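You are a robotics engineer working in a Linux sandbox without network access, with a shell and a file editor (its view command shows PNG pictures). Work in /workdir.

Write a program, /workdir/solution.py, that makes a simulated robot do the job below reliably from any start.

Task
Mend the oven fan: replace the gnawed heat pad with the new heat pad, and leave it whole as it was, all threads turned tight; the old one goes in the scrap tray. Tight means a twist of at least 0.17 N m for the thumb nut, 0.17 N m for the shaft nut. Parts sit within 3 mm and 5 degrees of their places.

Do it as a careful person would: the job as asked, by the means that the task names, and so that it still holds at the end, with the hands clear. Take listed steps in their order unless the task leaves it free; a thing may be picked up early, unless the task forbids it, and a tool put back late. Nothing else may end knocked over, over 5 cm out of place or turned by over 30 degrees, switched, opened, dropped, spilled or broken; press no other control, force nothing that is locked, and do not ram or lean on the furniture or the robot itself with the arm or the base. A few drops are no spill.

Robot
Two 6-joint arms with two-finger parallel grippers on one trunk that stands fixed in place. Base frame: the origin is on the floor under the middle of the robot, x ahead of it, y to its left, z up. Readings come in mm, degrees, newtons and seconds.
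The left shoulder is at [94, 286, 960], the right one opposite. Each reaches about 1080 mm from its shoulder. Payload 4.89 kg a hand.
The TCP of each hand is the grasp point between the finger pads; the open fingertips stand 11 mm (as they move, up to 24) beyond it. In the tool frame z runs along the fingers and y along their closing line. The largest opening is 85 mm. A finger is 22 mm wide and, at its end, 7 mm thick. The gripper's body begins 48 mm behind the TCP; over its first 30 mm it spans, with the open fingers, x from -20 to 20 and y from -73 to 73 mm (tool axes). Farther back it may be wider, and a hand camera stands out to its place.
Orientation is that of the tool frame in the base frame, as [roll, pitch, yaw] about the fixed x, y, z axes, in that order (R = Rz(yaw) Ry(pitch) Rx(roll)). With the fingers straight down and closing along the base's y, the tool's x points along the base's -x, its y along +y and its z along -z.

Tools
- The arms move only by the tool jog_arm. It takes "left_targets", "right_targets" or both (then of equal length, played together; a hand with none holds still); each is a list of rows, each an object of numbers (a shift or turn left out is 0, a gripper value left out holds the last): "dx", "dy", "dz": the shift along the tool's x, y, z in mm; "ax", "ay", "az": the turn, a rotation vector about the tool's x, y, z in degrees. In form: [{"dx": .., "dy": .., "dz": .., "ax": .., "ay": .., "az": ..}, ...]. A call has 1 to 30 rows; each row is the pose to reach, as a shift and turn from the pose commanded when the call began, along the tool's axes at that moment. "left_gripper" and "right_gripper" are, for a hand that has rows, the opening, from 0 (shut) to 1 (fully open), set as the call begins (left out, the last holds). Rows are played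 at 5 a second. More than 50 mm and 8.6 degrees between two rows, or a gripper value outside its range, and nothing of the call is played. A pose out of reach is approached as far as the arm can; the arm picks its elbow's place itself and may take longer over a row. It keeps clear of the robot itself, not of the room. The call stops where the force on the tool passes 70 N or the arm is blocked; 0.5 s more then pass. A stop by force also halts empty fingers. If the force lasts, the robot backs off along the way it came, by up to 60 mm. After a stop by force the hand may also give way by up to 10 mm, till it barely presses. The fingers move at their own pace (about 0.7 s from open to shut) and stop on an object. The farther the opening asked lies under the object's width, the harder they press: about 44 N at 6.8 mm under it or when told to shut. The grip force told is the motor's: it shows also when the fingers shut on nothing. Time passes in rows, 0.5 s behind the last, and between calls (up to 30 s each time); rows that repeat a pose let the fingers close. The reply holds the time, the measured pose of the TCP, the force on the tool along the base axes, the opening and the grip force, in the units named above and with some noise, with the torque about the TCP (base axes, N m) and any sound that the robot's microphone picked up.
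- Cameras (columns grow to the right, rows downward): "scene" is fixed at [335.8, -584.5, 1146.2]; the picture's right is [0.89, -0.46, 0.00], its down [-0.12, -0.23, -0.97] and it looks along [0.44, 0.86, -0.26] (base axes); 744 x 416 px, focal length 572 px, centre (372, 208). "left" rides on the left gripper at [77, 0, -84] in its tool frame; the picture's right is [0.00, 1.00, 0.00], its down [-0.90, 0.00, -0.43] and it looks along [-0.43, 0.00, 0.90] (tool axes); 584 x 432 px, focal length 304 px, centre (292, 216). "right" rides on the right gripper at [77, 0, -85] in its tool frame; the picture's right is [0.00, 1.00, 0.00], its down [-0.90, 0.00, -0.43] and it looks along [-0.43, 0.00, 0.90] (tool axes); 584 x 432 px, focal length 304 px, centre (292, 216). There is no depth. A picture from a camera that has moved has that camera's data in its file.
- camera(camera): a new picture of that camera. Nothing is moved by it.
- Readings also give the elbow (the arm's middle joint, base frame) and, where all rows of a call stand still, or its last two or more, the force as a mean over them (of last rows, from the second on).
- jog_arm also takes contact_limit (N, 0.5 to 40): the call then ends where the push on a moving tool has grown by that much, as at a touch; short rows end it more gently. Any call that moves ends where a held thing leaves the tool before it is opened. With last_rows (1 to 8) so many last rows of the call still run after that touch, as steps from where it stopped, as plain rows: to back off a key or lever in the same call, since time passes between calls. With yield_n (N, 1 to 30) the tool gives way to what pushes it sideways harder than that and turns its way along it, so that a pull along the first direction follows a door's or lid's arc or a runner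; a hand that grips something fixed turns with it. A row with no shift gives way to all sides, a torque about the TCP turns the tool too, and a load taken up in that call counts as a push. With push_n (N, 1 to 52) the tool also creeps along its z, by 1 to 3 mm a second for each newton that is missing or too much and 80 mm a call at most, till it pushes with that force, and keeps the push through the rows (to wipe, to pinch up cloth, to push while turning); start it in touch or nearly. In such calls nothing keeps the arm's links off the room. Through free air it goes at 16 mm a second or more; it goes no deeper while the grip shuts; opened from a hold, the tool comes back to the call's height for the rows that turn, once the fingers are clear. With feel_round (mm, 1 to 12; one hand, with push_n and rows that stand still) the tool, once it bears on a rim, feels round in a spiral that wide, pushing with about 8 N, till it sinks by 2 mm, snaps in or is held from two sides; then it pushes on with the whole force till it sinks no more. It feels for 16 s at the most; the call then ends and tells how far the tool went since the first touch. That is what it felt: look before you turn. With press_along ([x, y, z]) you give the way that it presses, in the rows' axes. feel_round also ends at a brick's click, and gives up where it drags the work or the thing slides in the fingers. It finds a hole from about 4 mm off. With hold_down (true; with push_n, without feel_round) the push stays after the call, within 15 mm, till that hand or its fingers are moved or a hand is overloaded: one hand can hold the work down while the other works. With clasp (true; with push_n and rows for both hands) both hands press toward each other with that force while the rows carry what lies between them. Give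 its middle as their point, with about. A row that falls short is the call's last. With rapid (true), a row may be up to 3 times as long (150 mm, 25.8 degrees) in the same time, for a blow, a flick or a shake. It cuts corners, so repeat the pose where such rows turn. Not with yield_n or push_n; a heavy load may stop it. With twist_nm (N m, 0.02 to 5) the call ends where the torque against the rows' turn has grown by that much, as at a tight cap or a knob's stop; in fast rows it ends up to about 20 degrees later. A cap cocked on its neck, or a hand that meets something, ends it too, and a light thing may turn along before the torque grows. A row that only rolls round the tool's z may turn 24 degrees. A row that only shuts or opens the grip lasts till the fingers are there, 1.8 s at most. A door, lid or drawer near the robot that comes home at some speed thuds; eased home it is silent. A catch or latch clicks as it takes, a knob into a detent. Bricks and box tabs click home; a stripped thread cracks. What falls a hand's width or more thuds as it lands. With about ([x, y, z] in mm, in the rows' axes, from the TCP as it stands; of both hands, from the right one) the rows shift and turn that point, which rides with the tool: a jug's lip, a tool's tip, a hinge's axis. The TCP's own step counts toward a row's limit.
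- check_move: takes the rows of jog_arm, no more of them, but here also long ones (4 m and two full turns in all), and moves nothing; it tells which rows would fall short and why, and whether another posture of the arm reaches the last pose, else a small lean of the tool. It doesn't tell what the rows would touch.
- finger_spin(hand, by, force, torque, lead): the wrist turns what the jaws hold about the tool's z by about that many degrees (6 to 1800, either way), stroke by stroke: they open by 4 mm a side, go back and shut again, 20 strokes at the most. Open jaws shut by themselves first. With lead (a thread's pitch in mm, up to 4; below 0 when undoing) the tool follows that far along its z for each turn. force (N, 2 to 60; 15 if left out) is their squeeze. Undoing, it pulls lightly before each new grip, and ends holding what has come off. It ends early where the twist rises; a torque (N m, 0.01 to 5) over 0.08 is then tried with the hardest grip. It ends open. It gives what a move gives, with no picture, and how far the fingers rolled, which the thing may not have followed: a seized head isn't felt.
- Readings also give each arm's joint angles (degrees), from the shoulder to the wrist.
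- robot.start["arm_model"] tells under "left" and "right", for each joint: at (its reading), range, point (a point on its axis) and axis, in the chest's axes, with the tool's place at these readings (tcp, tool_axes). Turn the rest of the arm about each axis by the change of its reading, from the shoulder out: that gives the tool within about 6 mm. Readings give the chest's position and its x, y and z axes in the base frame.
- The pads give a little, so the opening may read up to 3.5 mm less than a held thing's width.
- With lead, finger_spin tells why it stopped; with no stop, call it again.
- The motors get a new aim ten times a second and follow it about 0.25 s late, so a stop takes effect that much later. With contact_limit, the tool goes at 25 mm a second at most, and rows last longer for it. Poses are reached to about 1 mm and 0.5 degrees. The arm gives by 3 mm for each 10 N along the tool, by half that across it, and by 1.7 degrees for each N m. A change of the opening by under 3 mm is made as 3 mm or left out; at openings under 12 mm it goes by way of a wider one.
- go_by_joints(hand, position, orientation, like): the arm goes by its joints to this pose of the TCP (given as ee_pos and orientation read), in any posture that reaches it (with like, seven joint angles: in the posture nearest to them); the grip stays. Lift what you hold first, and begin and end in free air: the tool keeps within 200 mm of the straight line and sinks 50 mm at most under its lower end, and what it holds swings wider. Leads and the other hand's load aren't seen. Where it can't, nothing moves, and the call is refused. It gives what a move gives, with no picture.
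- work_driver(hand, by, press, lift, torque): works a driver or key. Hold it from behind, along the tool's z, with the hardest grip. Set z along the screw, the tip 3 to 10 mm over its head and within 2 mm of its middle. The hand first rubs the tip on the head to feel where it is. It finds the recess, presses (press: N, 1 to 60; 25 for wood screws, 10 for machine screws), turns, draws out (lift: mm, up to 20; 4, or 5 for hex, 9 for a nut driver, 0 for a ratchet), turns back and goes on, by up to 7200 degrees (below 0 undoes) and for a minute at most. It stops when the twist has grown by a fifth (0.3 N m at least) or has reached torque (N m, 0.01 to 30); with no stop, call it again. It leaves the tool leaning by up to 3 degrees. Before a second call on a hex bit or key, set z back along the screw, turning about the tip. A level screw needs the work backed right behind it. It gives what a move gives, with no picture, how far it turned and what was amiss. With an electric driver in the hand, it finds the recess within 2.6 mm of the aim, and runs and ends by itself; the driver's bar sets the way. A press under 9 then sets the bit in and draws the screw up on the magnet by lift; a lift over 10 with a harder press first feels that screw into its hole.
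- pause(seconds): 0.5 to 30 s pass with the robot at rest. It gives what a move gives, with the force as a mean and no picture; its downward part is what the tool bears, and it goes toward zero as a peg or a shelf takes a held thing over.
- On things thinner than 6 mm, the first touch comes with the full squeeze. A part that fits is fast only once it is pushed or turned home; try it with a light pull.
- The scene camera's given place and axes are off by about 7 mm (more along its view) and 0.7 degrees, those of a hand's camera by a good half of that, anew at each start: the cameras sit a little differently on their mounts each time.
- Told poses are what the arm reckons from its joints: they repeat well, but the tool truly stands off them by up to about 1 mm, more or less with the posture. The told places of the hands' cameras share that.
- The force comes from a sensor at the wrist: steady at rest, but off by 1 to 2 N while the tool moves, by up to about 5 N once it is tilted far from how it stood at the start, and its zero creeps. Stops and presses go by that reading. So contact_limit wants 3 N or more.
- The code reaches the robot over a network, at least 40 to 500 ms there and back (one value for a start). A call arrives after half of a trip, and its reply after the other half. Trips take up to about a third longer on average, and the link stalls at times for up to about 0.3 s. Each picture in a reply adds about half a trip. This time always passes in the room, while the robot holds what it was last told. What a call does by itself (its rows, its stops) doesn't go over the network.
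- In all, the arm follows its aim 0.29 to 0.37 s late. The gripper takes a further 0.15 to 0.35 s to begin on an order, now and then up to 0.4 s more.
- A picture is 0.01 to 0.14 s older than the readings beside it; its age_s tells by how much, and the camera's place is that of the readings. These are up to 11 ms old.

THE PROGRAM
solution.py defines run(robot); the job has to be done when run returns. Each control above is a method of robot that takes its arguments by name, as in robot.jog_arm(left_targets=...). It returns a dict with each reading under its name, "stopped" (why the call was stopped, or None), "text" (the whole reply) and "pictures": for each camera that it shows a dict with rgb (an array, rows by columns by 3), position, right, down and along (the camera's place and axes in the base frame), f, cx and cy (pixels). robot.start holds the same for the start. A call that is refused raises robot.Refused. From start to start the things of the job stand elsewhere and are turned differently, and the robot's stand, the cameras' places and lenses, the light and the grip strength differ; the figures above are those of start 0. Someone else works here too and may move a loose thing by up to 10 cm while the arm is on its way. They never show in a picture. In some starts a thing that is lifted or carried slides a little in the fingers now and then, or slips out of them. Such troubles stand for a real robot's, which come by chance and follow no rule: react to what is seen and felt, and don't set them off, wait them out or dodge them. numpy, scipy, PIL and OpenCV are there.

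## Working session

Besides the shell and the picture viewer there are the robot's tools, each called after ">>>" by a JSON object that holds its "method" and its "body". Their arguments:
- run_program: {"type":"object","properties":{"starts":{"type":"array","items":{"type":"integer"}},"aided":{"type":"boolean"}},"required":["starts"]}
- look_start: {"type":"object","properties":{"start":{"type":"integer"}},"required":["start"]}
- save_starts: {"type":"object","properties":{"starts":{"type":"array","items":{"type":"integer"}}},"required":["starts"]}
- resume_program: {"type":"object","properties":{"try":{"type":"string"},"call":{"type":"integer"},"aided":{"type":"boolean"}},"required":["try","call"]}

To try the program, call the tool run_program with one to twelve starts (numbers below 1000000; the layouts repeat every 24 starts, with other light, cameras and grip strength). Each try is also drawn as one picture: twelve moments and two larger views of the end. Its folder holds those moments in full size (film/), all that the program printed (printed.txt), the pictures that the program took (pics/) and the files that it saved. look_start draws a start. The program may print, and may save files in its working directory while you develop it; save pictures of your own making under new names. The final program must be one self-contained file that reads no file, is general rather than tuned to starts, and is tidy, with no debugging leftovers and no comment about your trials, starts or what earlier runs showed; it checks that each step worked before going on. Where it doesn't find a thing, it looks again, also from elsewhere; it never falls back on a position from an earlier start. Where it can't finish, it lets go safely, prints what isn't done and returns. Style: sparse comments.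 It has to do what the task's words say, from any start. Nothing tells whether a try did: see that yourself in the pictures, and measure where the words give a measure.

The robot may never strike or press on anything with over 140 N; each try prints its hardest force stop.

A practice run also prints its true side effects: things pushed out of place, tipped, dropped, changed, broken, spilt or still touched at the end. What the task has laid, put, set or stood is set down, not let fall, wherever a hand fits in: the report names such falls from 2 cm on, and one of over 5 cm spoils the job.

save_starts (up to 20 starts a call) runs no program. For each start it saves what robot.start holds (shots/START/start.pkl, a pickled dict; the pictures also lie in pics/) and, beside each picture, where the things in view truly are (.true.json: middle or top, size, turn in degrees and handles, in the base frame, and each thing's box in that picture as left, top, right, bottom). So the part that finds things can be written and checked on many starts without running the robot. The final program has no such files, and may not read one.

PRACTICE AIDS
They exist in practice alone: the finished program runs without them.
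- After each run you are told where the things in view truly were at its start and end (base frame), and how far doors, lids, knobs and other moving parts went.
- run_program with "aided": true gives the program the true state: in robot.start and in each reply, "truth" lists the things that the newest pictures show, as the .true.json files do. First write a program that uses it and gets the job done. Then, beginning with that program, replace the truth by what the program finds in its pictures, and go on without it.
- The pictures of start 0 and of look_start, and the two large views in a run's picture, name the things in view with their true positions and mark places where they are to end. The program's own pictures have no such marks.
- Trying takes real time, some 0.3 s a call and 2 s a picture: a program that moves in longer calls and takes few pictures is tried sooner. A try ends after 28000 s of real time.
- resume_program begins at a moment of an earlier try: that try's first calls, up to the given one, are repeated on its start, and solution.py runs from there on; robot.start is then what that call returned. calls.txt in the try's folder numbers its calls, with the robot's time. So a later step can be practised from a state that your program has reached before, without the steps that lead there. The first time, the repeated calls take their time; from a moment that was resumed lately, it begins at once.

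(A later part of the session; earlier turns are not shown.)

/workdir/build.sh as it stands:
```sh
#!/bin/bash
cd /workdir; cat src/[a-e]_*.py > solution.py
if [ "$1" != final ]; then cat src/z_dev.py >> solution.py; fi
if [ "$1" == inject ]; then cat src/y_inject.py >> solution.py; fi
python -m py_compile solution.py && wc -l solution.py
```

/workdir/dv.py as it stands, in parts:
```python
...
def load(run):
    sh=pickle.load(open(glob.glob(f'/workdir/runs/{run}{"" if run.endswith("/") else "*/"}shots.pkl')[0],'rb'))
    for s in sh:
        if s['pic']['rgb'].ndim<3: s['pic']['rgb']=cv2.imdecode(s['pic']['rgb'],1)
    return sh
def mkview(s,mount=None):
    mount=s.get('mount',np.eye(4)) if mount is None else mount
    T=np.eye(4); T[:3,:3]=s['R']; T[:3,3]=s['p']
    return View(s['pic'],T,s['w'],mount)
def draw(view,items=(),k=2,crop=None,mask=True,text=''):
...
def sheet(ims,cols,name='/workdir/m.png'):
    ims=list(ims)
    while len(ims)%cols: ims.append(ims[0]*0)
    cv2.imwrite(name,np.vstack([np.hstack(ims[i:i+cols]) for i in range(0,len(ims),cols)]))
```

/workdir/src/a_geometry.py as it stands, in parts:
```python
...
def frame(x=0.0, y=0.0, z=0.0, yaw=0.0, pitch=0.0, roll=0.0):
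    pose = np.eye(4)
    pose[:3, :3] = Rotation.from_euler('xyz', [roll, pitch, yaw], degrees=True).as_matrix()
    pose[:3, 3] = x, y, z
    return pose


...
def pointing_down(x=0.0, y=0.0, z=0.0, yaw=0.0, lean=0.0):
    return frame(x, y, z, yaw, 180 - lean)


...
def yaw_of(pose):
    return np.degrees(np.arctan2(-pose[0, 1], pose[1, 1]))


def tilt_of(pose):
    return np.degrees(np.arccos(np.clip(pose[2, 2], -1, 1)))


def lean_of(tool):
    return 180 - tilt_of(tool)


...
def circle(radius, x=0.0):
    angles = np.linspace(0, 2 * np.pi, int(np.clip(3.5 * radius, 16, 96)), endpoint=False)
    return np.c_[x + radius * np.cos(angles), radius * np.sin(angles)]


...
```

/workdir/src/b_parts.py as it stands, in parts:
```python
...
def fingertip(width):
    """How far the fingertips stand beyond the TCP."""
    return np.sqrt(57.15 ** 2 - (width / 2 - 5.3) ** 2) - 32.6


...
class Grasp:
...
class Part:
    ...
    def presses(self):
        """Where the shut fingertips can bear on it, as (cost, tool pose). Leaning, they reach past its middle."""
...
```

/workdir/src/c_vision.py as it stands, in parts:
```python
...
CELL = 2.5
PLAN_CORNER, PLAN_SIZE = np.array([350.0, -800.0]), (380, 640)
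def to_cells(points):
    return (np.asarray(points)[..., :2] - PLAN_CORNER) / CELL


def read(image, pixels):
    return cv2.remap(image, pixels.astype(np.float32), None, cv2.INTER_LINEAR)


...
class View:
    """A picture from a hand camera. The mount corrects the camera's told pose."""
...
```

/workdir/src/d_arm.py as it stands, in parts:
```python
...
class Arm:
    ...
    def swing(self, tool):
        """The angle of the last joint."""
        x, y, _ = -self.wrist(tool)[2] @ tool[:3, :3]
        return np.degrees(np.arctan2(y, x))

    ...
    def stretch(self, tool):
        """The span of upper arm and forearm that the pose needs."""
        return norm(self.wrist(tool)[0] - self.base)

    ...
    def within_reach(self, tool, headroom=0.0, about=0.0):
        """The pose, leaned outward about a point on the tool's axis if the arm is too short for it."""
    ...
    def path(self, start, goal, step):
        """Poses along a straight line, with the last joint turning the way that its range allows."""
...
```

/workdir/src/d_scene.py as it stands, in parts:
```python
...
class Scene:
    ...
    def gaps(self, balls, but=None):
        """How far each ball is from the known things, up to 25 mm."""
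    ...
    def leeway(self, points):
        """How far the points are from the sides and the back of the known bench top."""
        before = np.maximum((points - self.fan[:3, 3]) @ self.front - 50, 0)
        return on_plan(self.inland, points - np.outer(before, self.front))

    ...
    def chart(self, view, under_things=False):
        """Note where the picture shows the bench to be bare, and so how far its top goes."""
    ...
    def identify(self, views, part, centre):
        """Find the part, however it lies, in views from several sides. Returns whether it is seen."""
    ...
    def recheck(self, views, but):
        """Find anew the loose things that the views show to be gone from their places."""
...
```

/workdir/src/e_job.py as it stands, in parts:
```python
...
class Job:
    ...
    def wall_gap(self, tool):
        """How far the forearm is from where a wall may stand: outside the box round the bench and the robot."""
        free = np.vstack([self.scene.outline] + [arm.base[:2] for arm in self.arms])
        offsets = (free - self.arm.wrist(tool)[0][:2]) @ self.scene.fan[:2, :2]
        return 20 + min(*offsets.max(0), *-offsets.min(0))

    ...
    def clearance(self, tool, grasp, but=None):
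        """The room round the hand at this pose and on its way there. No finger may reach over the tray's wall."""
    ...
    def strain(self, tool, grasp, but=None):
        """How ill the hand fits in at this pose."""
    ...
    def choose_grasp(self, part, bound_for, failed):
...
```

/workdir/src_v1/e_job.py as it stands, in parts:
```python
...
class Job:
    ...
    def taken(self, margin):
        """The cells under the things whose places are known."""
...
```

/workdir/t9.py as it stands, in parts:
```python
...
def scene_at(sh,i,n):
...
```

```bash
cd /workdir && ./build.sh && cat runs/058_start480047/calls.txt | tail -22; cat runs/058_start480047/pics/469_left.json; cat runs/058_start480039/calls.txt | tail -75 | awk '{printf "%s:%s:%s ", $1,$2,substr($4,1,3)}'; cat t9.py | head -50
```

```text
1906 solution.py
400 894.4 s jog_arm
401 895.7 s jog_arm
402 897.1 s jog_arm
403 897.2 s camera
404 900.9 s jog_arm
405 901.0 s camera
406 904.4 s jog_arm
407 904.6 s camera
408 907.6 s jog_arm
409 907.7 s camera
410 909.6 s jog_arm
411 909.7 s camera
412 911.4 s jog_arm
413 915.1 s jog_arm
414 915.2 s camera
415 920.0 s jog_arm
416 921.5 s jog_arm
417 922.8 s jog_arm
418 923.1 s camera
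419 954.9 s jog_arm
420 956.2 s jog_arm
421 959.4 s jog_arm
{"position": [797.6, 268.4, 1010.8], "right": [-0.382, 0.9241, -0.0062], "down": [0.8347, 0.348, 0.4268], "along": [0.3966, 0.1578, -0.9043], "f": 304.2, "cx": 292.0, "cy": 216.0, "age_s": 0.077}216:512.5:jog 217:514.0:jog 218:516.7:jog 219:516.9:cam 220:521.6:jog 221:521.7:cam 222:526.4:jog 223:526.6:cam 224:534.7:jog 225:536.5:jog 226:536.7:cam 227:540.4:jog 228:540.5:cam 229:544.5:jog 230:544.7:cam 231:549.0:jog 232:551.1:jog 233:551.2:cam 234:568.9:jog 235:571.0:jog 236:571.1:cam 237:574.6:jog 238:574.8:cam 239:577.8:jog 240:578.0:cam 241:579.8:jog 242:581.4:jog 243:583.0:jog 244:583.2:cam 245:589.4:jog 246:592.0:jog 247:594.0:jog 248:594.2:cam 249:598.4:jog 250:598.5:cam 251:603.7:jog 252:605.7:jog 253:605.9:cam 254:613.5:jog 255:615.5:jog 256:615.7:cam 257:618.7:jog 258:618.9:cam 259:622.8:jog 260:623.0:cam 261:626.0:jog 262:628.0:jog 263:628.2:cam 264:643.5:jog 265:648.6:jog 266:650.5:jog 267:655.7:jog 268:656.9:jog 269:658.7:jog 270:664.5:jog 271:665.6:jog 272:665.7:cam 273:670.5:jog 274:670.7:cam 275:675.7:jog 276:677.7:jog 277:677.9:cam 278:686.0:jog 279:688.0:jog 280:688.2:cam 281:691.2:jog 282:691.4:cam 283:695.3:jog 284:695.5:cam 285:698.7:jog 286:700.7:jog 287:700.9:cam 288:712.9:jog 289:714.4:jog 290:718.6:jog # offline test of the finder on the drop experiments
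import sys,re,json
exec(open('/workdir/dv.py').read().replace('[a-e]_*','[a-d]_*'))
_acc=Scene.accept
def _a2(self,part,found,least):
    self.found=found; return _acc(self,part,found,least)
Scene.accept=_a2
NAMES={'new pad':'new heat pad','gnawed pad':'gnawed heat pad','impeller':'fan impeller'}
def cases(run):
    for l in open(f'/workdir/runs/{run}/log.txt'):
        m=re.search(r'REST (.+?)([+-]52)? views (\d+) at (\S+) (\S+) (\S+)',l)
        if m: yield m[1],m[2],int(m[3]),frame(float(m[4]),float(m[5]),float(m[6]))
def scene_at(sh,i,n):
    sc=Scene(); f=sh[i]['fan']; sc.fan=f if f[0,1]<0 else f@frame(yaw=180)
    for k in range(2,i+n):
        if sh[k]['fan'] is None or k<10 and sh[k]['poses'][0] is None:
            if k<2 or norm(sh[k]['p'][:2]-f[:2,3])>160: continue
            poses=sh[10]['poses'] if sh[10]['poses'][0] is not None else sh[11]['poses']
        else: poses=sh[k]['poses']
        for j,(p,q) in enumerate(zip(sc.parts,poses)): p.pose=None if j==sh[k]['held'] else q
        sc.chart(mkview(sh[k],sh[i]['mount']),k<16)
    for p in sc.parts: p.fitted=p.pose is not None and p.pose[2,3]>sc.bench+50
    return sc
if __name__=='__main__':
  ims=[]
  for run in sys.argv[2:]:
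    only=None
    if ':' in run: run,only=run.split(':'); only=list(map(int,only.split(',')))
    sh=load(run+'/'); done={}
    for name,off,i,at in cases(run):
        sc=scene_at(sh,i,5)
        part=[p for p in sc.parts if p.name==name and (off is None or p.offset==float(off))][0]
        for j,q in done.items(): sc.parts[j].pose=q
        if only and i not in only:
            tr=[t for k in range(5) for t in (sh[i+k]['truth'] or []) if t['name']==NAMES.get(name,name) and 'centre' in t]
            if tr:
                t=min(tr,key=lambda t:norm(t['centre'][:2]-at[:2,3])); done[sc.parts.index(part)]=frame(*t['centre'][:2],t['foot_top_z'][0],t['yaw'])
            continue
        views=[mkview(sh[i+k]) for k in eval(sys.argv[1])]
        t0=time.time(); ok=sc.identify(views,part,at); dt=time.time()-t0
        done[sc.parts.index(part)]=part.pose
        tr=[t for k in range(5) for t in (sh[i+k]['truth'] or []) if t['name']==NAMES.get(name,name) and 'centre' in t]
        s=''
        if ok:
            c=apply(part.pose,np.array([0,0,part.shape.corners[:,2].max()/2]))
            s=f'{c.round()} tilt {tilt_of(part.pose):.0f} yaw {yaw_of(part.pose):.0f}'
            if tr: t=min(tr,key=lambda t:norm(t['centre']-c)); s+=f"  | err {norm(t['centre']-c):.1f} T {t['centre']} t{t['tilt']} y{t['yaw']}"
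            if only is None or i in only: ims.append(draw(views[len(views)//2],[(part.shape,part.pose)],2,(380,380),text=f'{run} {i}'))
        rs=sorted([(round(float(r),2),round(tilt_of(p)),round(norm((p-part.pose)[:3,3])) if ok else 0) for r,p in sc.found],reverse=True)
        print(run,i,name,ok,s,f'{dt:.1f}s',*rs[:5],flush=True)
```

>>> {"method": "run_program", "body": {"starts": [480039,480047], "aided": true}}

```text
start 480039: the program ran to its end; ended at 1077 s after 477 calls; force stops 0; side effects: none; picture: runs/059_start480039/film.png
truly, at the start (base frame, mm): new heat pad middle [726.0, 142.0, 746.0], turned -127.0 degrees; clamp plate middle [818.0, 247.0, 831.0], turned -90.0 degrees; fan impeller middle [818.0, 247.0, 859.0], turned -90.0 degrees; thumb nut middle [818.0, 195.0, 833.0], turned -90.0 degrees; shaft nut middle [818.0, 247.0, 877.0], turned -90.0 degrees; gnawed heat pad middle [818.0, 247.0, 816.0], turned -90.0 degrees; scrap tray top [917.0, -23.0, 744.0], turned -58.0 degrees
truly, at the end (base frame, mm): new heat pad middle [819.0, 247.0, 816.0], turned -90.0 degrees; clamp plate middle [819.0, 247.0, 831.0], turned -90.0 degrees; fan impeller middle [819.0, 247.0, 859.0], turned -90.0 degrees; thumb nut middle [818.0, 299.0, 833.0], turned 177.0 degrees; thumb nut middle [818.0, 195.0, 833.0], turned 121.0 degrees; shaft nut middle [818.0, 247.0, 877.0], turned 106.0 degrees; gnawed heat pad middle [912.0, -16.0, 750.0], turned -57.0 degrees; scrap tray top [917.0, -23.0, 744.0], turned -58.0 degrees
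The thumb nut is tight at 0.33 N m.
The thumb nut is tight at 0.40 N m.
The shaft nut is tight at 0.33 N m.
The heat pad is replaced and the fan is whole again.

start 480047: the program ran to its end; ended at 993 s after 469 calls; force stops 0; side effects: none; picture: runs/059_start480047/film.png
truly, at the start (base frame, mm): new heat pad middle [763.0, 271.0, 746.0], turned 139.0 degrees; clamp plate middle [868.0, 297.0, 831.0], turned -90.0 degrees; fan impeller middle [868.0, 297.0, 859.0], turned -90.0 degrees; thumb nut middle [868.0, 349.0, 833.0], turned -90.0 degrees; thumb nut middle [868.0, 245.0, 833.0], turned -90.0 degrees; shaft nut middle [868.0, 297.0, 877.0], turned -90.0 degrees; gnawed heat pad middle [868.0, 297.0, 816.0], turned -90.0 degrees; scrap tray top [823.0, 41.0, 744.0], turned -34.0 degrees
truly, at the end (base frame, mm): new heat pad middle [868.0, 297.0, 816.0], turned 90.0 degrees; clamp plate middle [868.0, 297.0, 831.0], turned -90.0 degrees; fan impeller middle [869.0, 296.0, 859.0], turned -90.0 degrees; thumb nut middle [868.0, 245.0, 833.0], turned 118.0 degrees; shaft nut middle [868.0, 297.0, 877.0], turned 116.0 degrees; gnawed heat pad middle [823.0, 42.0, 750.0], turned 146.0 degrees; scrap tray top [823.0, 41.0, 744.0], turned -34.0 degrees; scrap tray middle [823.0, 41.0, 752.0], turned -34.0 degrees
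The thumb nut is tight at 0.35 N m.
The thumb nut is tight at 0.41 N m.
The shaft nut is tight at 0.32 N m.
The heat pad is replaced and the fan is whole again.
```

```bash
cd /workdir && cat dv.py pm.py | head -90; cat > cams.py <<'E'
import sys,glob,json,os
r='runs/'+sys.argv[1]
cams=[l.split() for l in open(r+'/calls.txt') if 'camera' in l]
pics=sorted(p for p in glob.glob(r+'/pics/*.json') if not os.path.basename(p).startswith('000') and 'true' not in p)
print(len(cams),len(pics))
for i,(c,p) in enumerate(zip(cams,pics)):
    if int(sys.argv[2])<=int(c[0])<=int(sys.argv[3]): print(i,c[0],c[1],os.path.basename(p),json.load(open(p))['position'])
E
python cams.py 058_start480047 205 300
```

```text
import pickle,glob,sys,time
import numpy as np,cv2
np.set_printoptions(suppress=True,precision=2,linewidth=220)
import os
exec(''.join(open(f).read() for f in sorted(glob.glob('/workdir/src/[a-e]_*.py'))))
M0=twist(np.array([-2.81,-2.5,-1.88,-.04,-.15,-.05]))
def load(run):
    sh=pickle.load(open(glob.glob(f'/workdir/runs/{run}{"" if run.endswith("/") else "*/"}shots.pkl')[0],'rb'))
    for s in sh:
        if s['pic']['rgb'].ndim<3: s['pic']['rgb']=cv2.imdecode(s['pic']['rgb'],1)
    return sh
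def mkview(s,mount=None):
    mount=s.get('mount',np.eye(4)) if mount is None else mount
    T=np.eye(4); T[:3,:3]=s['R']; T[:3,3]=s['p']
    return View(s['pic'],T,s['w'],mount)
def draw(view,items=(),k=2,crop=None,mask=True,text=''):
    im=cv2.resize(view.image[:,:,::-1],None,fx=k,fy=k,interpolation=cv2.INTER_CUBIC)
    im=np.ascontiguousarray(np.clip((np.clip(im,0,255)/255)**0.7*255,0,255).astype('uint8'))
    if mask:
        cs,_=cv2.findContours(cv2.resize((view.clear<0.5).astype('uint8'),None,fx=k,fy=k,interpolation=cv2.INTER_NEAREST),cv2.RETR_LIST,cv2.CHAIN_APPROX_NONE); cv2.drawContours(im,cs,-1,(255,128,0),1)
    allp=[]
    for shape,pose in items:
        pts,_=shape.edges(apply(inverse(pose),view.camera[:3,3]))
        uv=(view.project(apply(pose,pts))+0.5)*k-0.5; allp.append(uv)
        for u in uv: cv2.circle(im,tuple(int(round(np.clip(x,-9999,9999)*16)) for x in u),14,(0,0,255),-1,cv2.LINE_AA,4)
    if crop:
        c=(np.vstack(allp).min(0)+np.vstack(allp).max(0))/2 if allp else np.array(im.shape[1::-1])/2
        im=cv2.getRectSubPix(im,crop,tuple(map(float,np.round(c)+0.5*(1-np.array(crop)%2))))
    cv2.putText(im,text,(5,16),0,0.5,(0,255,255),1)
    return im
def sheet(ims,cols,name='/workdir/m.png'):
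    ims=list(ims)
    while len(ims)%cols: ims.append(ims[0]*0)
    cv2.imwrite(name,np.vstack([np.hstack(ims[i:i+cols]) for i in range(0,len(ims),cols)]))
import sys,glob,cv2,numpy as np
run,cols,sc=sys.argv[1],int(sys.argv[2]),float(sys.argv[3]); ims=[]
for n in sys.argv[4:]:
    p=glob.glob(f'/workdir/runs/{run}/pics/{int(n):03d}_*.png')[0]
    im=cv2.resize(cv2.imread(p),None,fx=sc,fy=sc); cv2.putText(im,n,(5,18),0,.6,(0,255,255),2); ims.append(im)
while len(ims)%cols: ims.append(ims[0]*0)
cv2.imwrite('/workdir/m.png',np.vstack([np.hstack(ims[i:i+cols]) for i in range(0,len(ims),cols)]))
86 86
37 206 465.2 245_left.json [869.9, 220.4, 994.5]
38 208 469.7 247_left.json [870.5, 220.4, 943.1]
39 210 473.7 249_left.json [870.5, 220.1, 918.8]
40 212 476.4 251_left.json [870.5, 220.1, 919.1]
41 218 492.3 258_left.json [959.5, 270.4, 1055.2]
42 220 497.0 260_left.json [738.2, 184.3, 1055.6]
43 222 501.6 262_left.json [920.2, 37.1, 1057.8]
44 224 518.0 265_left.json [1004.1, 87.2, 964.7]
45 226 521.9 267_left.json [828.8, 105.6, 955.7]
46 228 525.8 269_left.json [849.0, 298.0, 955.5]
47 230 529.6 271_left.json [1028.5, 278.4, 963.1]
48 233 546.6 275_left.json [867.2, 76.4, 940.6]
49 235 550.0 277_left.json [870.5, 79.8, 890.4]
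50 237 552.9 279_left.json [873.1, 81.0, 866.7]
51 239 554.7 281_left.json [873.5, 81.0, 867.2]
52 242 562.3 284_left.json [754.9, 197.7, 934.6]
53 244 565.5 286_left.json [705.6, 122.4, 872.7]
54 249 572.9 291_left.json [691.4, 128.9, 892.6]
55 250 574.1 292_left.json [691.4, 128.8, 892.4]
56 252 578.5 295_left.json [673.4, 350.5, 924.7]
57 254 582.7 297_left.json [673.0, 350.3, 873.7]
58 256 586.6 299_left.json [672.6, 350.4, 849.0]
59 258 589.2 301_left.json [672.6, 350.4, 849.0]
60 261 596.5 304_left.json [868.8, 416.2, 1000.7]
61 265 605.4 308_left.json [868.7, 417.1, 964.6]
62 267 611.6 311_left.json [708.6, 440.7, 924.7]
63 269 616.0 313_left.json [708.9, 441.0, 874.0]
64 271 620.0 315_left.json [709.7, 440.8, 849.2]
65 273 622.7 317_left.json [709.5, 440.8, 849.4]
66 276 630.3 320_left.json [868.1, 219.3, 999.5]
67 281 639.7 325_left.json [868.0, 219.8, 980.1]
68 283 643.9 328_left.json [825.5, 75.6, 927.9]
69 285 647.3 330_left.json [825.6, 75.5, 877.0]
70 287 650.5 332_left.json [824.5, 74.8, 851.8]
71 289 652.4 334_left.json [824.5, 74.8, 852.0]
72 292 657.5 337_left.json [814.1, 191.3, 962.3]
```

```bash
cd /workdir && python pm.py 058_start480047 3 0.8 258 260 262 265 267 269 271 275 281; grep -n "class View" -A75 src/c_vision.py; grep -n "choose_spot\|locate shaft" runs/059_start480047/log.txt | cut -c1-200 | head; grep "measure_studs ->\|calibrate" runs/059_start4800{47,39}/log.txt | cut -c1-300
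```

```text
56:class View:
57-    """A picture from a hand camera. The mount corrects the camera's told pose."""
58-
59-    def __init__(self, picture, tool, width, mount):
60-        self.told = np.eye(4)
61-        self.told[:3] = np.array([picture[key] for key in ('right', 'down', 'along', 'position')]).T
62-        self.focal = picture['f']
63-        self.centre = np.array([picture['cx'], picture['cy']]) - 0.5
64-        self.tool, self.width = tool, width
65-        self.image = cv2.GaussianBlur(picture['rgb'].astype(np.float32), (0, 0), 0.7)
66-        self.screens, self.masks = [], {}
67-        self.set_mount(mount)
68-
69-    def set_mount(self, mount):
70-        self.camera = self.told @ mount
71-        self.clear = self.beside(finger_hulls(self.width), self.tool)
72-
73-    def beside(self, hulls, pose):
74-        mask = np.ones(self.image.shape[:2], np.float32)
75-        for hull in hulls:
76-            fill(mask, self.project(apply(pose, hull)), 0, 2)
77-        return mask
78-
79-    def cover(self, shape, pose):
80-        self.clear *= self.beside(shape.hulls, pose)
81-
82-    def project(self, points):
83-        local = apply(inverse(self.camera), points)
84-        return local[..., :2] / np.maximum(local[..., 2:], 5.0) * self.focal + self.centre
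85-
86-    def shows(self, points):
87-        """Which points lie in the picture, behind neither the fingers nor a screen."""
88-        shown = read(self.clear, self.project(points)[None])[0] > 0.99
89-        for shape, pose in self.screens:
90-            local = inverse(pose)
91-            shown &= ~shape.hides(apply(local, points), apply(local, self.camera[:3, 3]))
92-        return shown
93-
94-    @cached_property
95-    def faint(self):
96-        """The slope of an edge that counts half, given this picture's contrast and sharpness."""
97-        slopes = np.sqrt(np.square(np.gradient(self.image, axis=(0, 1))).sum(0).mean(2))
98-        return np.clip(0.16 * np.percentile(slopes, 99), 2.8, 5.5)
99-
100-    @cached_property
101-    def tones(self):
102-        logs = np.log(cv2.GaussianBlur(self.image, (0, 0), 1.0) + 4)
103-        tones = np.dstack([logs[..., 1] - logs[..., 0], logs[..., 1] - logs[..., 2], logs.mean(2)])
104-        lit = tones[self.image[..., 1] > min(45, np.median(self.image[..., 1]))]
105-        greenest = lit[lit[:, 0] > np.percentile(lit[:, 0], 92) - 0.04]
106-        return tones - np.median(greenest, 0)
107-
108-    def coloured(self, colour, any_light=False):
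109-        if (colour, any_light) not in self.masks:
110-            low, high = np.array(COLOURS[colour]) + any_light * np.array([(0, 0, -0.45), (0, 0.04, 0)])
111-            mask = ((self.tones > low) & (self.tones < high)).all(2).astype(np.float32)
112-            if any_light and colour in METALS:
113-                glare = (self.tones[..., 2] > 0.2) & (self.tones[..., 0] < -0.03) | (self.image[..., 1] > 240)
114-                mask = np.maximum(mask, glare * cv2.dilate(mask, np.ones((15, 15))))
115-            self.masks[colour, any_light] = mask
116-        return self.masks[colour, any_light]
117-
118-    def doubtful(self, part):
119-        """What may or may not be the part's metal: pure white on brass, and dark green on steel, which mirrors."""
120-        if part.colour == 'brass':
121-            return np.float32(self.image.min(2) > 235)
122-        return self.coloured('bench') * (self.tones[..., 2] < -0.28) * (part.colour in METALS)
123-
124-    def cells_to_pixels(self, z):
125-        lens = np.array([[self.focal, 0, self.centre[0]], [0, self.focal, self.centre[1]], [0, 0, 1]])
126-        cells = np.array([[CELL, 0, PLAN_CORNER[0]], [0, CELL, PLAN_CORNER[1]], [0, 0, z], [0, 0, 1]])
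127-        return lens @ inverse(self.camera)[:3] @ cells
128-
129-    def plan(self, image, z):
130-        """An image laid out on the level plane at height z; zero where that isn't seen."""
131-        return cv2.warpPerspective(image * self.clear, self.cells_to_pixels(z), PLAN_SIZE,
12:  149.3 #66       choose_spot shaft nut () -> <913.2 146.8 740.9 y120.6 t0.0> 
26:  176.2 #82       choose_spot impeller () -> <898.2 491.8 741.4 y0.1 t0.0> 
41:  300.3 #135      choose_spot thumb nut+52 () -> <793.2 408.7 741.4 y4.2 t0.0> 
54:  411.3 #181      choose_spot thumb nut-52 () -> <943.2 199.7 741.4 y116.9 t0.0> 
68:  439.6 #197      choose_spot clamp plate () -> <748.2 491.7 741.4 y60.3 t0.0> 
runs/059_start480047/log.txt:   31.4 #21     calibrate (view1 view2 view3 view4 view5 view6 view7 view8) <869.1 299.1 846.4 y0.1 t0.0> -> None fan <868.2 296.8 741.4 y90.0 t0.0> blades -90.01 mount [-2.72  1.54 -4.67 -0.09  0.04  0.06]
runs/059_start480047/log.txt:  200.7 #95   measure_studs -> None fan <868.2 296.7 741.4 y90.0 t0.0> blades -90.02
runs/059_start480039/log.txt:   32.6 #21     calibrate (view1 view2 view3 view4 view5 view6 view7 view8) <818.4 247.8 846.4 y0.4 t0.0> -> None fan <818.5 247.5 740.2 y90.2 t0.0> blades -90.08 mount [ 0.38  1.4  -3.09 -0.18 -0.11  0.3 ]
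runs/059_start480039/log.txt:  215.1 #95   measure_studs -> None fan <818.4 247.4 740.2 y90.2 t0.0> blades -90.05
```

View /workdir/m.png

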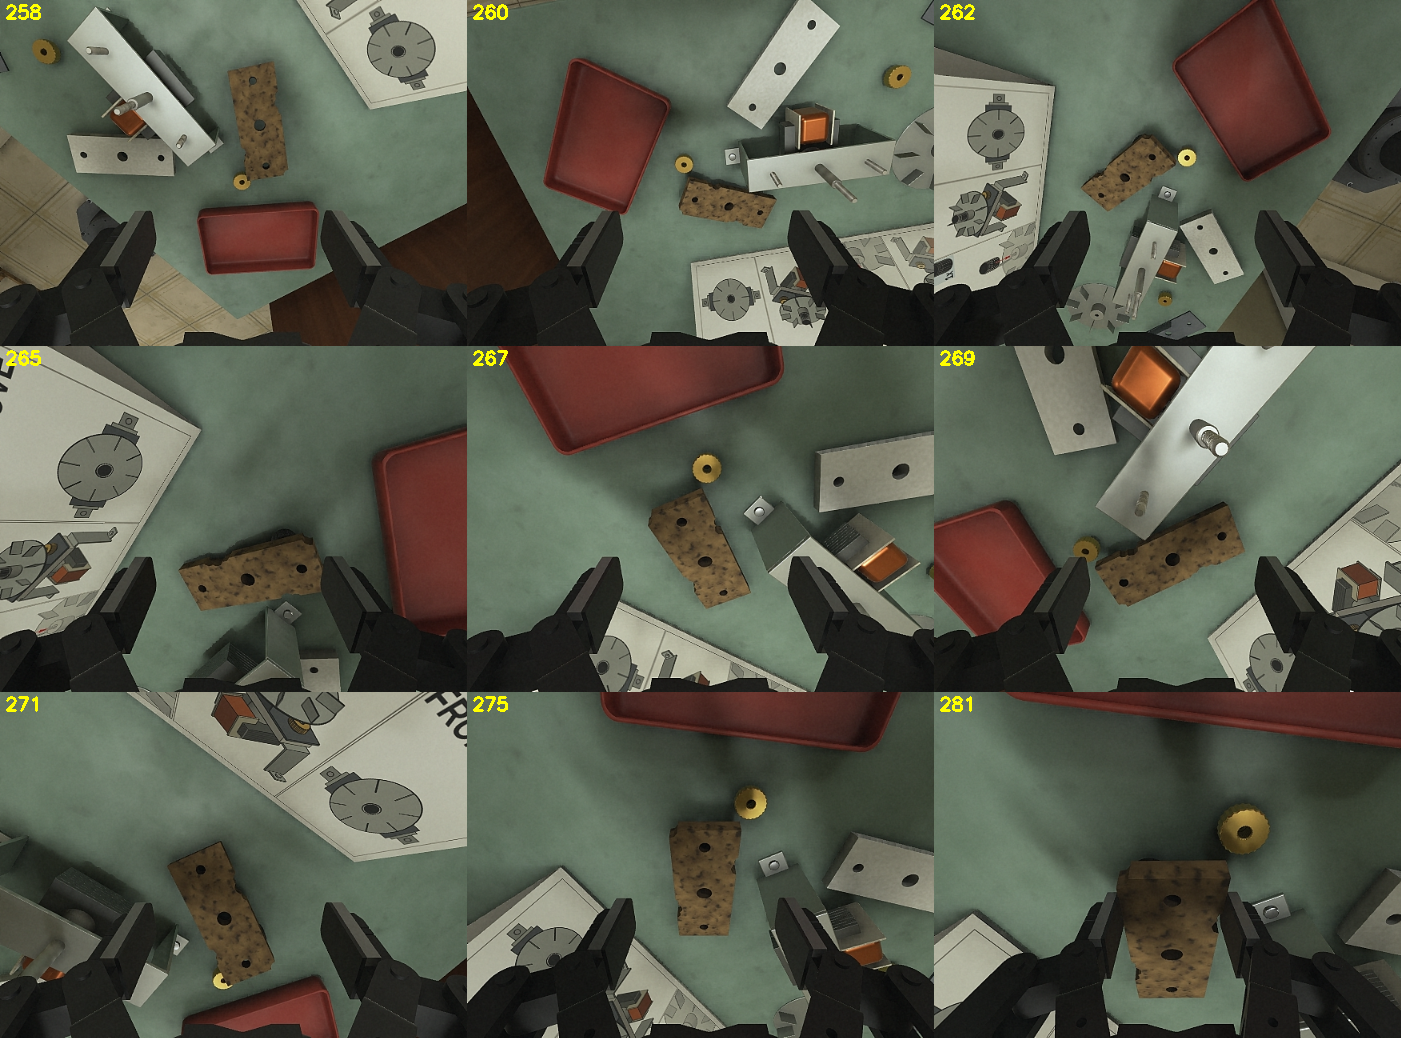

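```bash
cd /workdir && cat > t36.py <<'E'
import sys,json
sys.argv=sys.argv[:1]
from t9 import *
from PIL import Image
def picview(run,n,sh,width=85):
    p=glob.glob(f'/workdir/runs/{run}/pics/{n:03d}_*.json'); p=[q for q in p if 'true' not in q][0]
    pic=json.load(open(p)); pic['rgb']=np.array(Image.open(p.replace('.json','.png')).convert('RGB'))
    ref=mkview(sh[20]); rel=inverse(ref.told)@ref.tool
    told=np.eye(4); told[:3]=np.array([pic[k] for k in('right','down','along','position')]).T
    return View(pic,told@rel,width,sh[20]['mount'])
def show(p): return None if p is None else (p[:3,3].round(),round(yaw_of(p)),round(tilt_of(p)))
if __name__=='__main__':
    sh=load('059_start480047/'); sc=scene_at(sh,38,1); b=sc.bench
    sc.shaft_nut.pose=frame(928,147,b); sc.thumb_nuts[0].pose=frame(868,140,b); sc.thumb_nuts[1].pose=frame(778,394,b)
    sc.old_pad.pose=frame(868,150,b+100,90)
    for p in sc.parts: p.fitted=False; print(p.name,show(p.pose))
    V=[picview('058_start480047',n,sh) for n in (258,260,262)]
    for v in V: sc.chart(v)
    sc.recheck(V,sc.old_pad)
    for p in sc.parts: print(p.name,show(p.pose))
    sc.shaft_nut.pose=frame(928,147,b); print(sc.identify(V,sc.shaft_nut,sc.shaft_nut.pose),show(sc.shaft_nut.pose),sorted([round(r,2) for r,_ in sc.found])[-4:])
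    sheet([draw(v,[(sc.shaft_nut.shape,sc.shaft_nut.pose)],1) for v in V],3)
E
python t36.py; sed -n '/^def hunt/,/^def [a-z_]*(/p;/^def doubt/,/^def [a-z_]*(/p' src/c_vision.py
```

```text
shaft nut (array([928., 147., 741.]), 0, 0)
impeller (array([899., 492., 741.]), 0, 0)
thumb nut (array([868., 140., 741.]), 0, 0)
thumb nut (array([778., 394., 741.]), 0, 0)
clamp plate (array([749., 493., 741.]), 60, 0)
gnawed pad (array([868., 150., 841.]), 90, 0)
new pad (array([763., 271., 741.]), 139, 0)
scrap tray (array([822.,  42., 741.]), 146, 0)
shaft nut (array([1156.,   46.,  796.]), -1, 31)
impeller (array([899., 492., 741.]), 0, 0)
thumb nut (array([868., 140., 741.]), 0, 0)
thumb nut (array([793., 409., 741.]), 0, 0)
clamp plate (array([749., 493., 741.]), 60, 0)
gnawed pad (array([868., 150., 841.]), 90, 0)
new pad (array([763., 271., 741.]), 139, 0)
scrap tray (array([822.,  42., 741.]), 146, 0)
True (array([1174.,   39.,  784.]), -1, 31) [np.float64(1.06), np.float64(1.06), np.float64(1.06), np.float64(1.06)]
def doubt(views, part, pose):
    """What speaks against a pose: that it is upside down, or that only one view shows it."""
    witnesses = sum(len(view.match_colour(part, pose)) > 40 for view in views)
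    return 0.06 * (tilt_of(pose) > 120) + 0.1 * (witnesses < 2)


def best_of(views, shape, poses, blur=2.0):
def hunt(views, part, centre, scene):
    """Poses near the centre, in any attitude, that cover much of the part's colour in all views."""
    images, random = [view.evidence(part, scene.inland, scene.bench) for view in views], np.random.default_rng(0)
    body = np.vstack([0.93 * part.shape.rim, 0.55 * part.shape.rim[::2]])
    faces = 1 / np.ptp(body, axis=0)
    block = np.moveaxis(np.mgrid[-200:201:5, -200:201:5, 5:150:5], 0, -1) + (*centre[:2, 3], scene.bench)
    grid = block.reshape(-1, block.shape[2], 3)
    solid = scene.gaps(dots(grid.reshape(-1, 3)), part).reshape(block.shape[:3]) < -2

    def rating(middles, turns):
        points = middles[:, None] + body @ turns.transpose(0, 2, 1)
        score = -np.maximum(0, scene.bench - points[..., 2].min(1)) / 10
        score -= np.maximum(0, 20 - read(scene.inland, to_cells(points)).mean(1)) / 40
        score -= 2 * map_coordinates(solid, (points - grid[0, 0]).T / 5, order=0).mean(0)
        for view, image in zip(views, images):
            rays = middles - view.camera[:3, 3]
            area = abs(rays[:, None] @ turns)[:, 0] @ faces / norm(rays, axis=1) / norm(faces)
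            score += area * read(image, view.project(points)).mean(1) / len(views)
        return score

    votes = np.mean([read(image, view.project(grid)) for view, image in zip(views, images)], axis=0)
    odds = np.maximum(votes * (read(scene.inland, to_cells(grid)) > 5), 0.01).ravel().astype(float) ** 5
    middles = random.choice(grid.reshape(-1, 3), 800, p=odds / odds.sum())
    turns = Rotation.from_quat(random.normal(size=(800, 4))).as_matrix()
    scores = rating(middles, turns)
    for spread in np.geomspace(25, 1.5, 140):
        steps = random.normal(0, spread, (len(scores), 6)) * (random.random((len(scores), 6)) < 0.5)
        moves = middles + 0.5 * steps[:, :3], Rotation.from_rotvec(steps[:, 3:], degrees=True).as_matrix() @ turns
        tried = rating(*moves)
        better = tried > scores
        middles[better], turns[better], scores[better] = moves[0][better], moves[1][better], tried[better]
        keep = np.argsort(-scores)[:int(0.99 * len(scores))]
        middles, turns, scores = middles[keep], turns[keep], scores[keep]
    poses = [np.vstack([np.c_[turn, middle - turn @ part.shape.middle], [0, 0, 0, 1]])
             for middle, turn in zip(middles, turns)]
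    return distinct(poses, part.shape, 7, 2 if part.is_nut else 6)


def distinct(poses, shape, margin, most=99):
```

View /workdir/m.png

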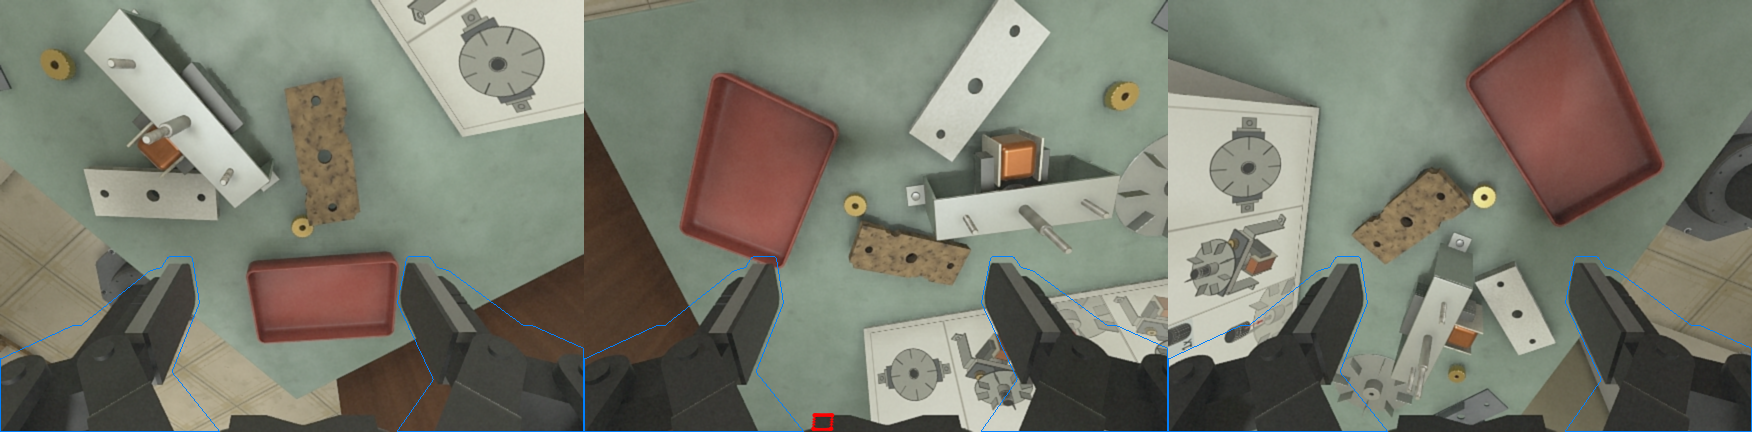

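```bash
cd /workdir && python cams.py 058_start480039 195 300
```

```text
66 66
33 196 469.0 235_left.json [818.5, 325.6, 931.9]
34 198 472.0 238_left.json [818.4, 325.6, 932.0]
35 201 479.6 241_left.json [668.7, 339.8, 887.0]
36 206 487.3 246_left.json [668.8, 340.2, 909.1]
37 208 491.9 248_left.json [817.9, 325.1, 993.2]
38 210 496.5 250_left.json [818.0, 325.0, 941.9]
39 212 501.0 253_left.json [818.3, 324.9, 918.6]
40 214 504.2 255_left.json [818.2, 324.1, 919.5]
41 219 516.9 260_left.json [1032.6, 138.5, 1061.7]
42 221 521.7 262_left.json [846.3, 69.1, 1028.0]
43 223 526.6 264_left.json [968.5, -82.6, 1060.1]
44 226 536.7 268_left.json [967.8, -81.5, 1060.5]
45 228 540.5 270_left.json [870.1, -37.9, 925.6]
46 230 544.7 272_left.json [923.8, 146.2, 930.4]
47 233 551.2 275_left.json [1019.4, 137.3, 949.1]
48 236 571.1 279_left.json [926.6, 16.7, 928.0]
49 238 574.8 281_left.json [948.6, 3.8, 884.4]
50 240 578.0 283_left.json [958.4, -2.8, 862.5]
51 244 583.2 287_left.json [926.4, 17.6, 928.1]
52 248 594.2 291_left.json [1010.0, 153.3, 1012.9]
53 250 598.5 293_left.json [859.4, 63.0, 1020.5]
54 253 605.9 297_left.json [934.1, -74.8, 1030.3]
55 256 615.7 300_left.json [935.9, -74.4, 1029.2]
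56 258 618.9 302_left.json [877.3, -40.1, 923.2]
57 260 623.0 304_left.json [930.5, 142.9, 927.9]
58 263 628.2 307_left.json [948.2, 148.6, 921.7]
59 272 665.7 317_left.json [1044.6, 131.6, 1057.0]
60 274 670.7 319_left.json [866.7, 59.8, 1016.5]
61 277 677.9 323_left.json [918.3, -64.4, 1001.0]
62 280 688.2 326_left.json [919.8, -63.1, 1000.1]
63 282 691.4 328_left.json [884.0, -21.6, 925.1]
64 284 695.5 330_left.json [932.6, 162.8, 929.5]
65 287 700.9 333_left.json [959.7, 170.8, 919.7]
```

```bash
cd /workdir && python pm.py 058_start480039 4 0.7 260 262 264 275 279 281 283 287 291 302 304 307 317 328 330 333
```

```text
(no output)
```

View /workdir/m.png

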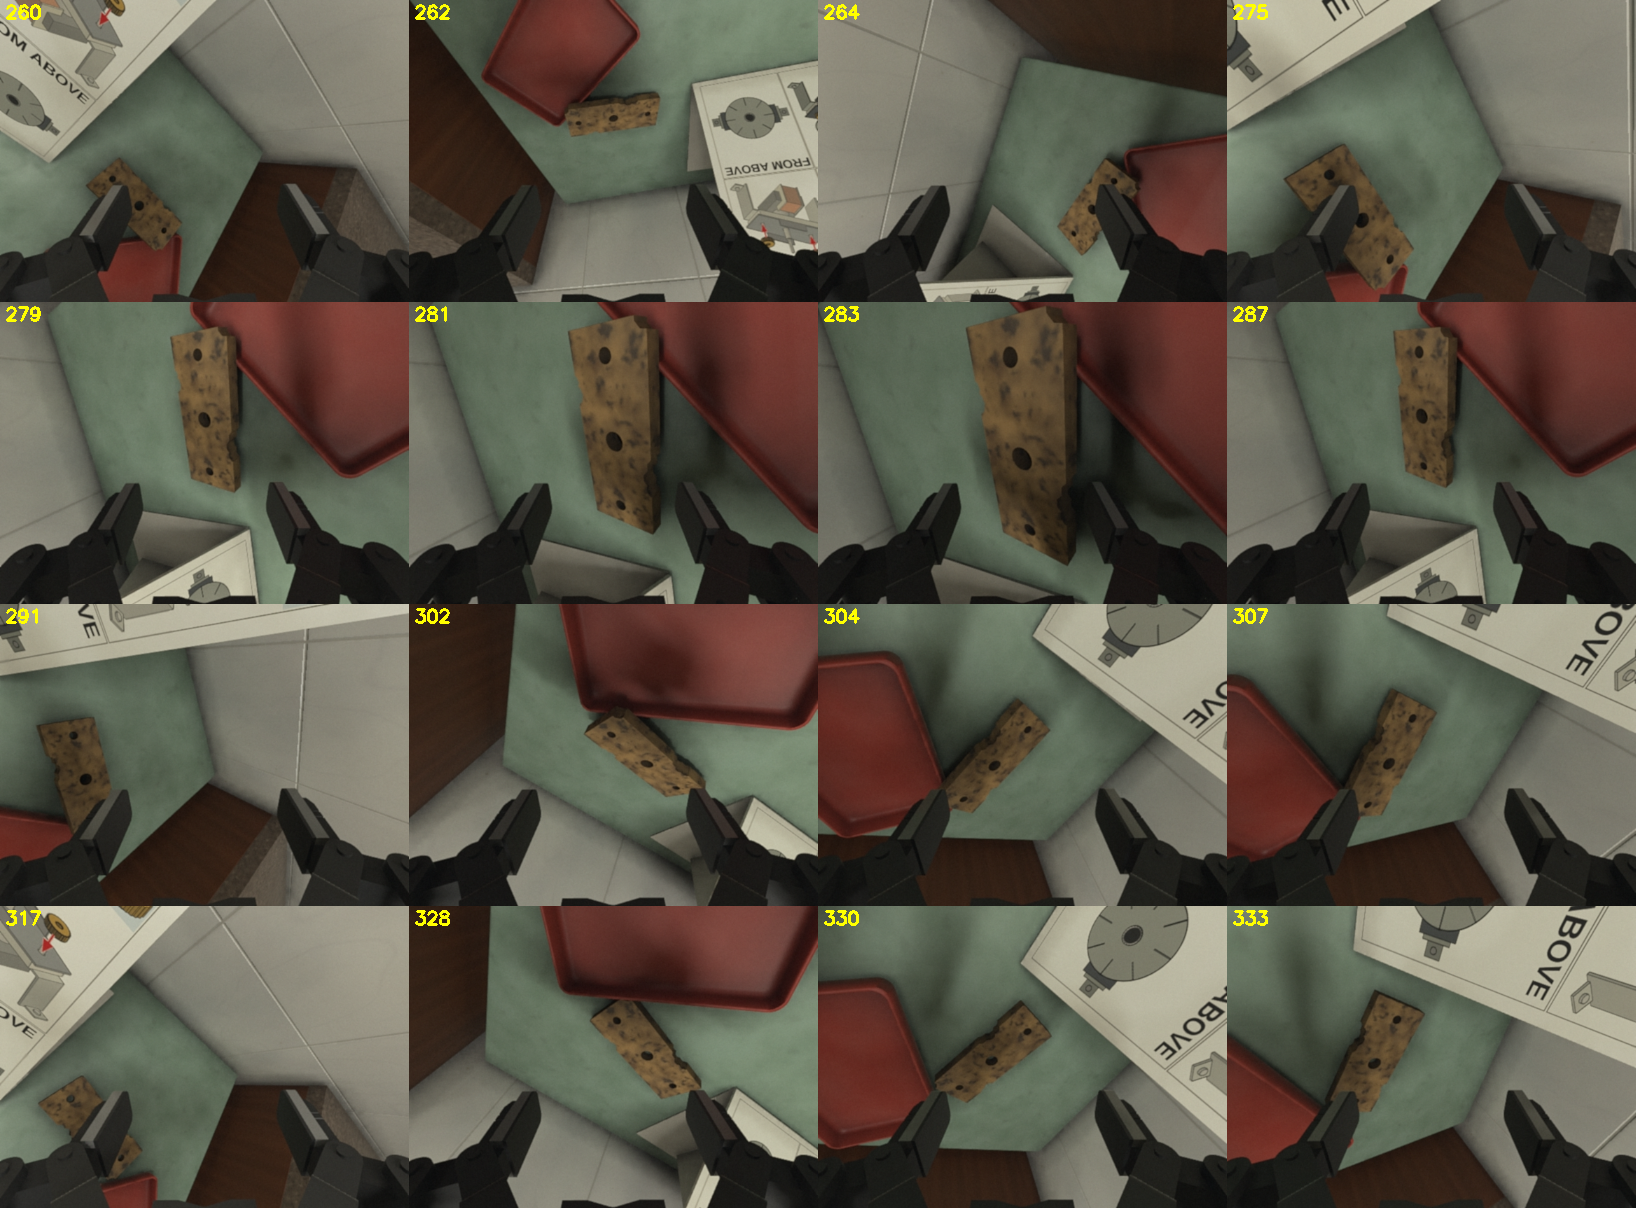

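```bash
cd /workdir && cat > t37.py <<'E'
import sys,json
sys.argv=sys.argv[:1]
from t36 import *
exec(open('/workdir/src/e_job.py').read())
def mkjob(run,start,i):
    sh=load(run+'/'); sc=scene_at(sh,i,1)
    class R: pass
    R.start=pickle.load(open(f'/workdir/shots/{start%24}/start.pkl','rb'))
    job=Job(R); job.scene=sc; job.arm=job.arms[int(sc.fan[1,3]<0)]
    for p in sc.parts: p.fitted=False
    return sh,sc,job
if __name__=='__main__':
    sh,sc,job=mkjob('059_start480039',480039,38); b=sc.bench; arm=job.arm
    sc.thumb_nuts[0].pose=frame(818,91,b); sc.thumb_nuts[1].pose=frame(908,329,b); sc.plate.pose=frame(669,261,b,-90); sc.impeller.pose=frame(742,427,b)
    pad=sc.old_pad; pad.pose=frame(1029,38,b,-110); sc.tray.pose=frame(915,-24,b,-58)
    for n in (260,262,264,268,270,272,275,279,291,293,297,302,304,307,317,319,323,328,330,333): sc.chart(picview('058_start480039',n,sh))
    for p in sc.parts: print(p.name,show(p.pose))
    t0=time.time(); g=job.choose_grasp(pad,None,[]); print(g,time.time()-t0)
    shut=Grasp(None,0,0); res=[]
    for cost,tool in pad.presses():
        tool=arm.within_reach(tool,40,fingertip(0))
        res.append((round(cost+job.strain(tool,shut,pad),1),round(lean_of(tool)),round(arm.swing(tool)),round(job.clearance(tool,shut,pad),1),round(arm.stretch(tool)),round(job.wall_gap(tool)),tool[:3,3].round()))
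    for r in sorted(res,key=lambda r:r[0])[:8]: print(r)
    print('vertical stretch',arm.stretch(pointing_down(1029,38,b+27)))
    im=np.dstack([sc.bare*120+sc.top*100,(sc.inland>0)*200,sc.taken(0)*255]).astype('uint8'); cv2.imwrite('m.png',cv2.resize(im,None,fx=2,fy=2,interpolation=0)); print(im.shape,PLAN_CORNER,CELL)
E
python t37.py; cat src/y_inject.py
```

```text
shaft nut (array([878., 414., 740.]), 117, 0)
impeller (array([742., 427., 740.]), 0, 0)
thumb nut (array([818.,  91., 740.]), 0, 0)
thumb nut (array([908., 329., 740.]), 0, 0)
clamp plate (array([669., 261., 740.]), -90, 0)
gnawed pad (array([1029.,   38.,  740.]), -110, 0)
new pad (array([726., 142., 740.]), 53, 0)
scrap tray (array([915., -24., 740.]), -58, 0)
None 4.612448215484619
(np.float64(89.3), 32, 91, np.float64(-13.2), 811, 410, array([1007.,   13.,  767.]))
(np.float64(89.3), 32, -89, np.float64(-13.2), 811, 410, array([1007.,   13.,  767.]))
(np.float64(91.2), 32, 76, np.float64(-13.2), 811, 410, array([1007.,   13.,  767.]))
(np.float64(91.6), 32, -104, np.float64(-13.2), 811, 410, array([1007.,   13.,  767.]))
(np.float64(92.1), 32, -74, np.float64(-13.2), 811, 410, array([1007.,   13.,  767.]))
(np.float64(92.6), 32, 106, np.float64(-13.2), 811, 410, array([1007.,   13.,  767.]))
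(np.float64(92.6), 32, 1, np.float64(-13.2), 811, 410, array([1007.,   13.,  767.]))
(np.float64(96.6), 31, 89, np.float64(-17.4), 811, 404, array([1017.,   41.,  767.]))
vertical stretch 934.0864285340397
(640, 380, 3) [ 350. -800.] 2.5

# ---- injected drops (development only) ----
_travel = Job.travel
_DROPS = {}
def _travel2(self, goal, width=None):
    arm = self.arm
    if 'rng' not in _DROPS: _DROPS['rng'] = np.random.default_rng(int(abs(self.arms[0].home[:3, 3] @ (1000, 100, 10) + self.arms[1].home[:3, 3] @ (7, 70, 700))) + SEED)
    rng = _DROPS['rng']
    if self.held:
        route = self.route(goal, arm.width)
        key = self.held, _S.get('phase')
        if len(route) > 7 and key not in _DROPS and rng.random() < CHANCE.get(self.held.name, 0.35):
            _DROPS[key] = True
            k = rng.integers(1, len(route) - 4)
            arm.follow(route[:k])
            w = self.grasp.width
            _log('INJECT', self.held.name, _fmt(self.load_at(arm.tool)))
            arm.follow([route[k - 1]] + route[k:k + 3], w + 12)
            arm.grip(w - 12)
            self.check_grip()
    return _travel(self, goal, width)
Job.travel = _travel2
_persist = Job.persist
def _persist2(self, step, part):
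    _S['phase'] = step.__name__ + str(self.scene.old_pad.fitted)
    return _persist(self, step, part)
Job.persist = _persist2
SEED, CHANCE = 0, {'impeller': 0.2}
```

```bash
cd /workdir && cat >> t37.py <<'E'
    tool=min((arm.within_reach(t,40,fingertip(0)) for c,t in pad.presses()),key=lambda t:job.strain(t,shut,pad))
    balls=np.vstack([arm.balls(tool,0)-np.r_[by*tool[:3,2],0] for by in (0,20,45,75)])
    lee=sc.leeway(balls[:,:3]); banks=0.45*(balls[:,2]-b)+0.9*np.maximum(lee,-130)-balls[:,3]/2; g=sc.gaps(balls,pad)
    print(banks.min(),balls[banks.argmin()],lee[banks.argmin()],g.min(),balls[g.argmin()])
    c=to_cells(np.array([[1029,38,0],[915,-24,0],[818,247,0]]))
    im=cv2.resize(im,None,fx=2,fy=2,interpolation=0)
    for p in c: cv2.circle(im,tuple((p*2).astype(int)),4,(255,255,255),-1)
    cv2.imwrite('m.png',im[450:1200,150:760])
E
python t37.py | tail -1; sed -n '/^def depth_in/,/^def /p;/^def tidied/,/^def /p' src/c_vision.py src/a_geometry.py
```

```text
69.04357249306605 [990.77 111.24 833.22  14.  ] 38.001698 -12.306631911761322 [839.25 199.81 921.45  60.  ]
def depth_in(plan):
    """The distance to the border of the marked cells; negative outside them."""
    inside, outside = (cv2.distanceTransform(cells.astype(np.uint8), cv2.DIST_L2, 5) for cells in (plan, ~plan))
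    return (inside - outside) * CELL


def tidied(plan, speck, hole):
def tidied(plan, speck, hole):
    plan = cv2.morphologyEx(plan.astype(np.uint8), cv2.MORPH_OPEN, np.ones((speck, speck)))
    return cv2.morphologyEx(plan, cv2.MORPH_CLOSE, np.ones((hole, hole))) > 0


def fill(image, points, value, border):
```

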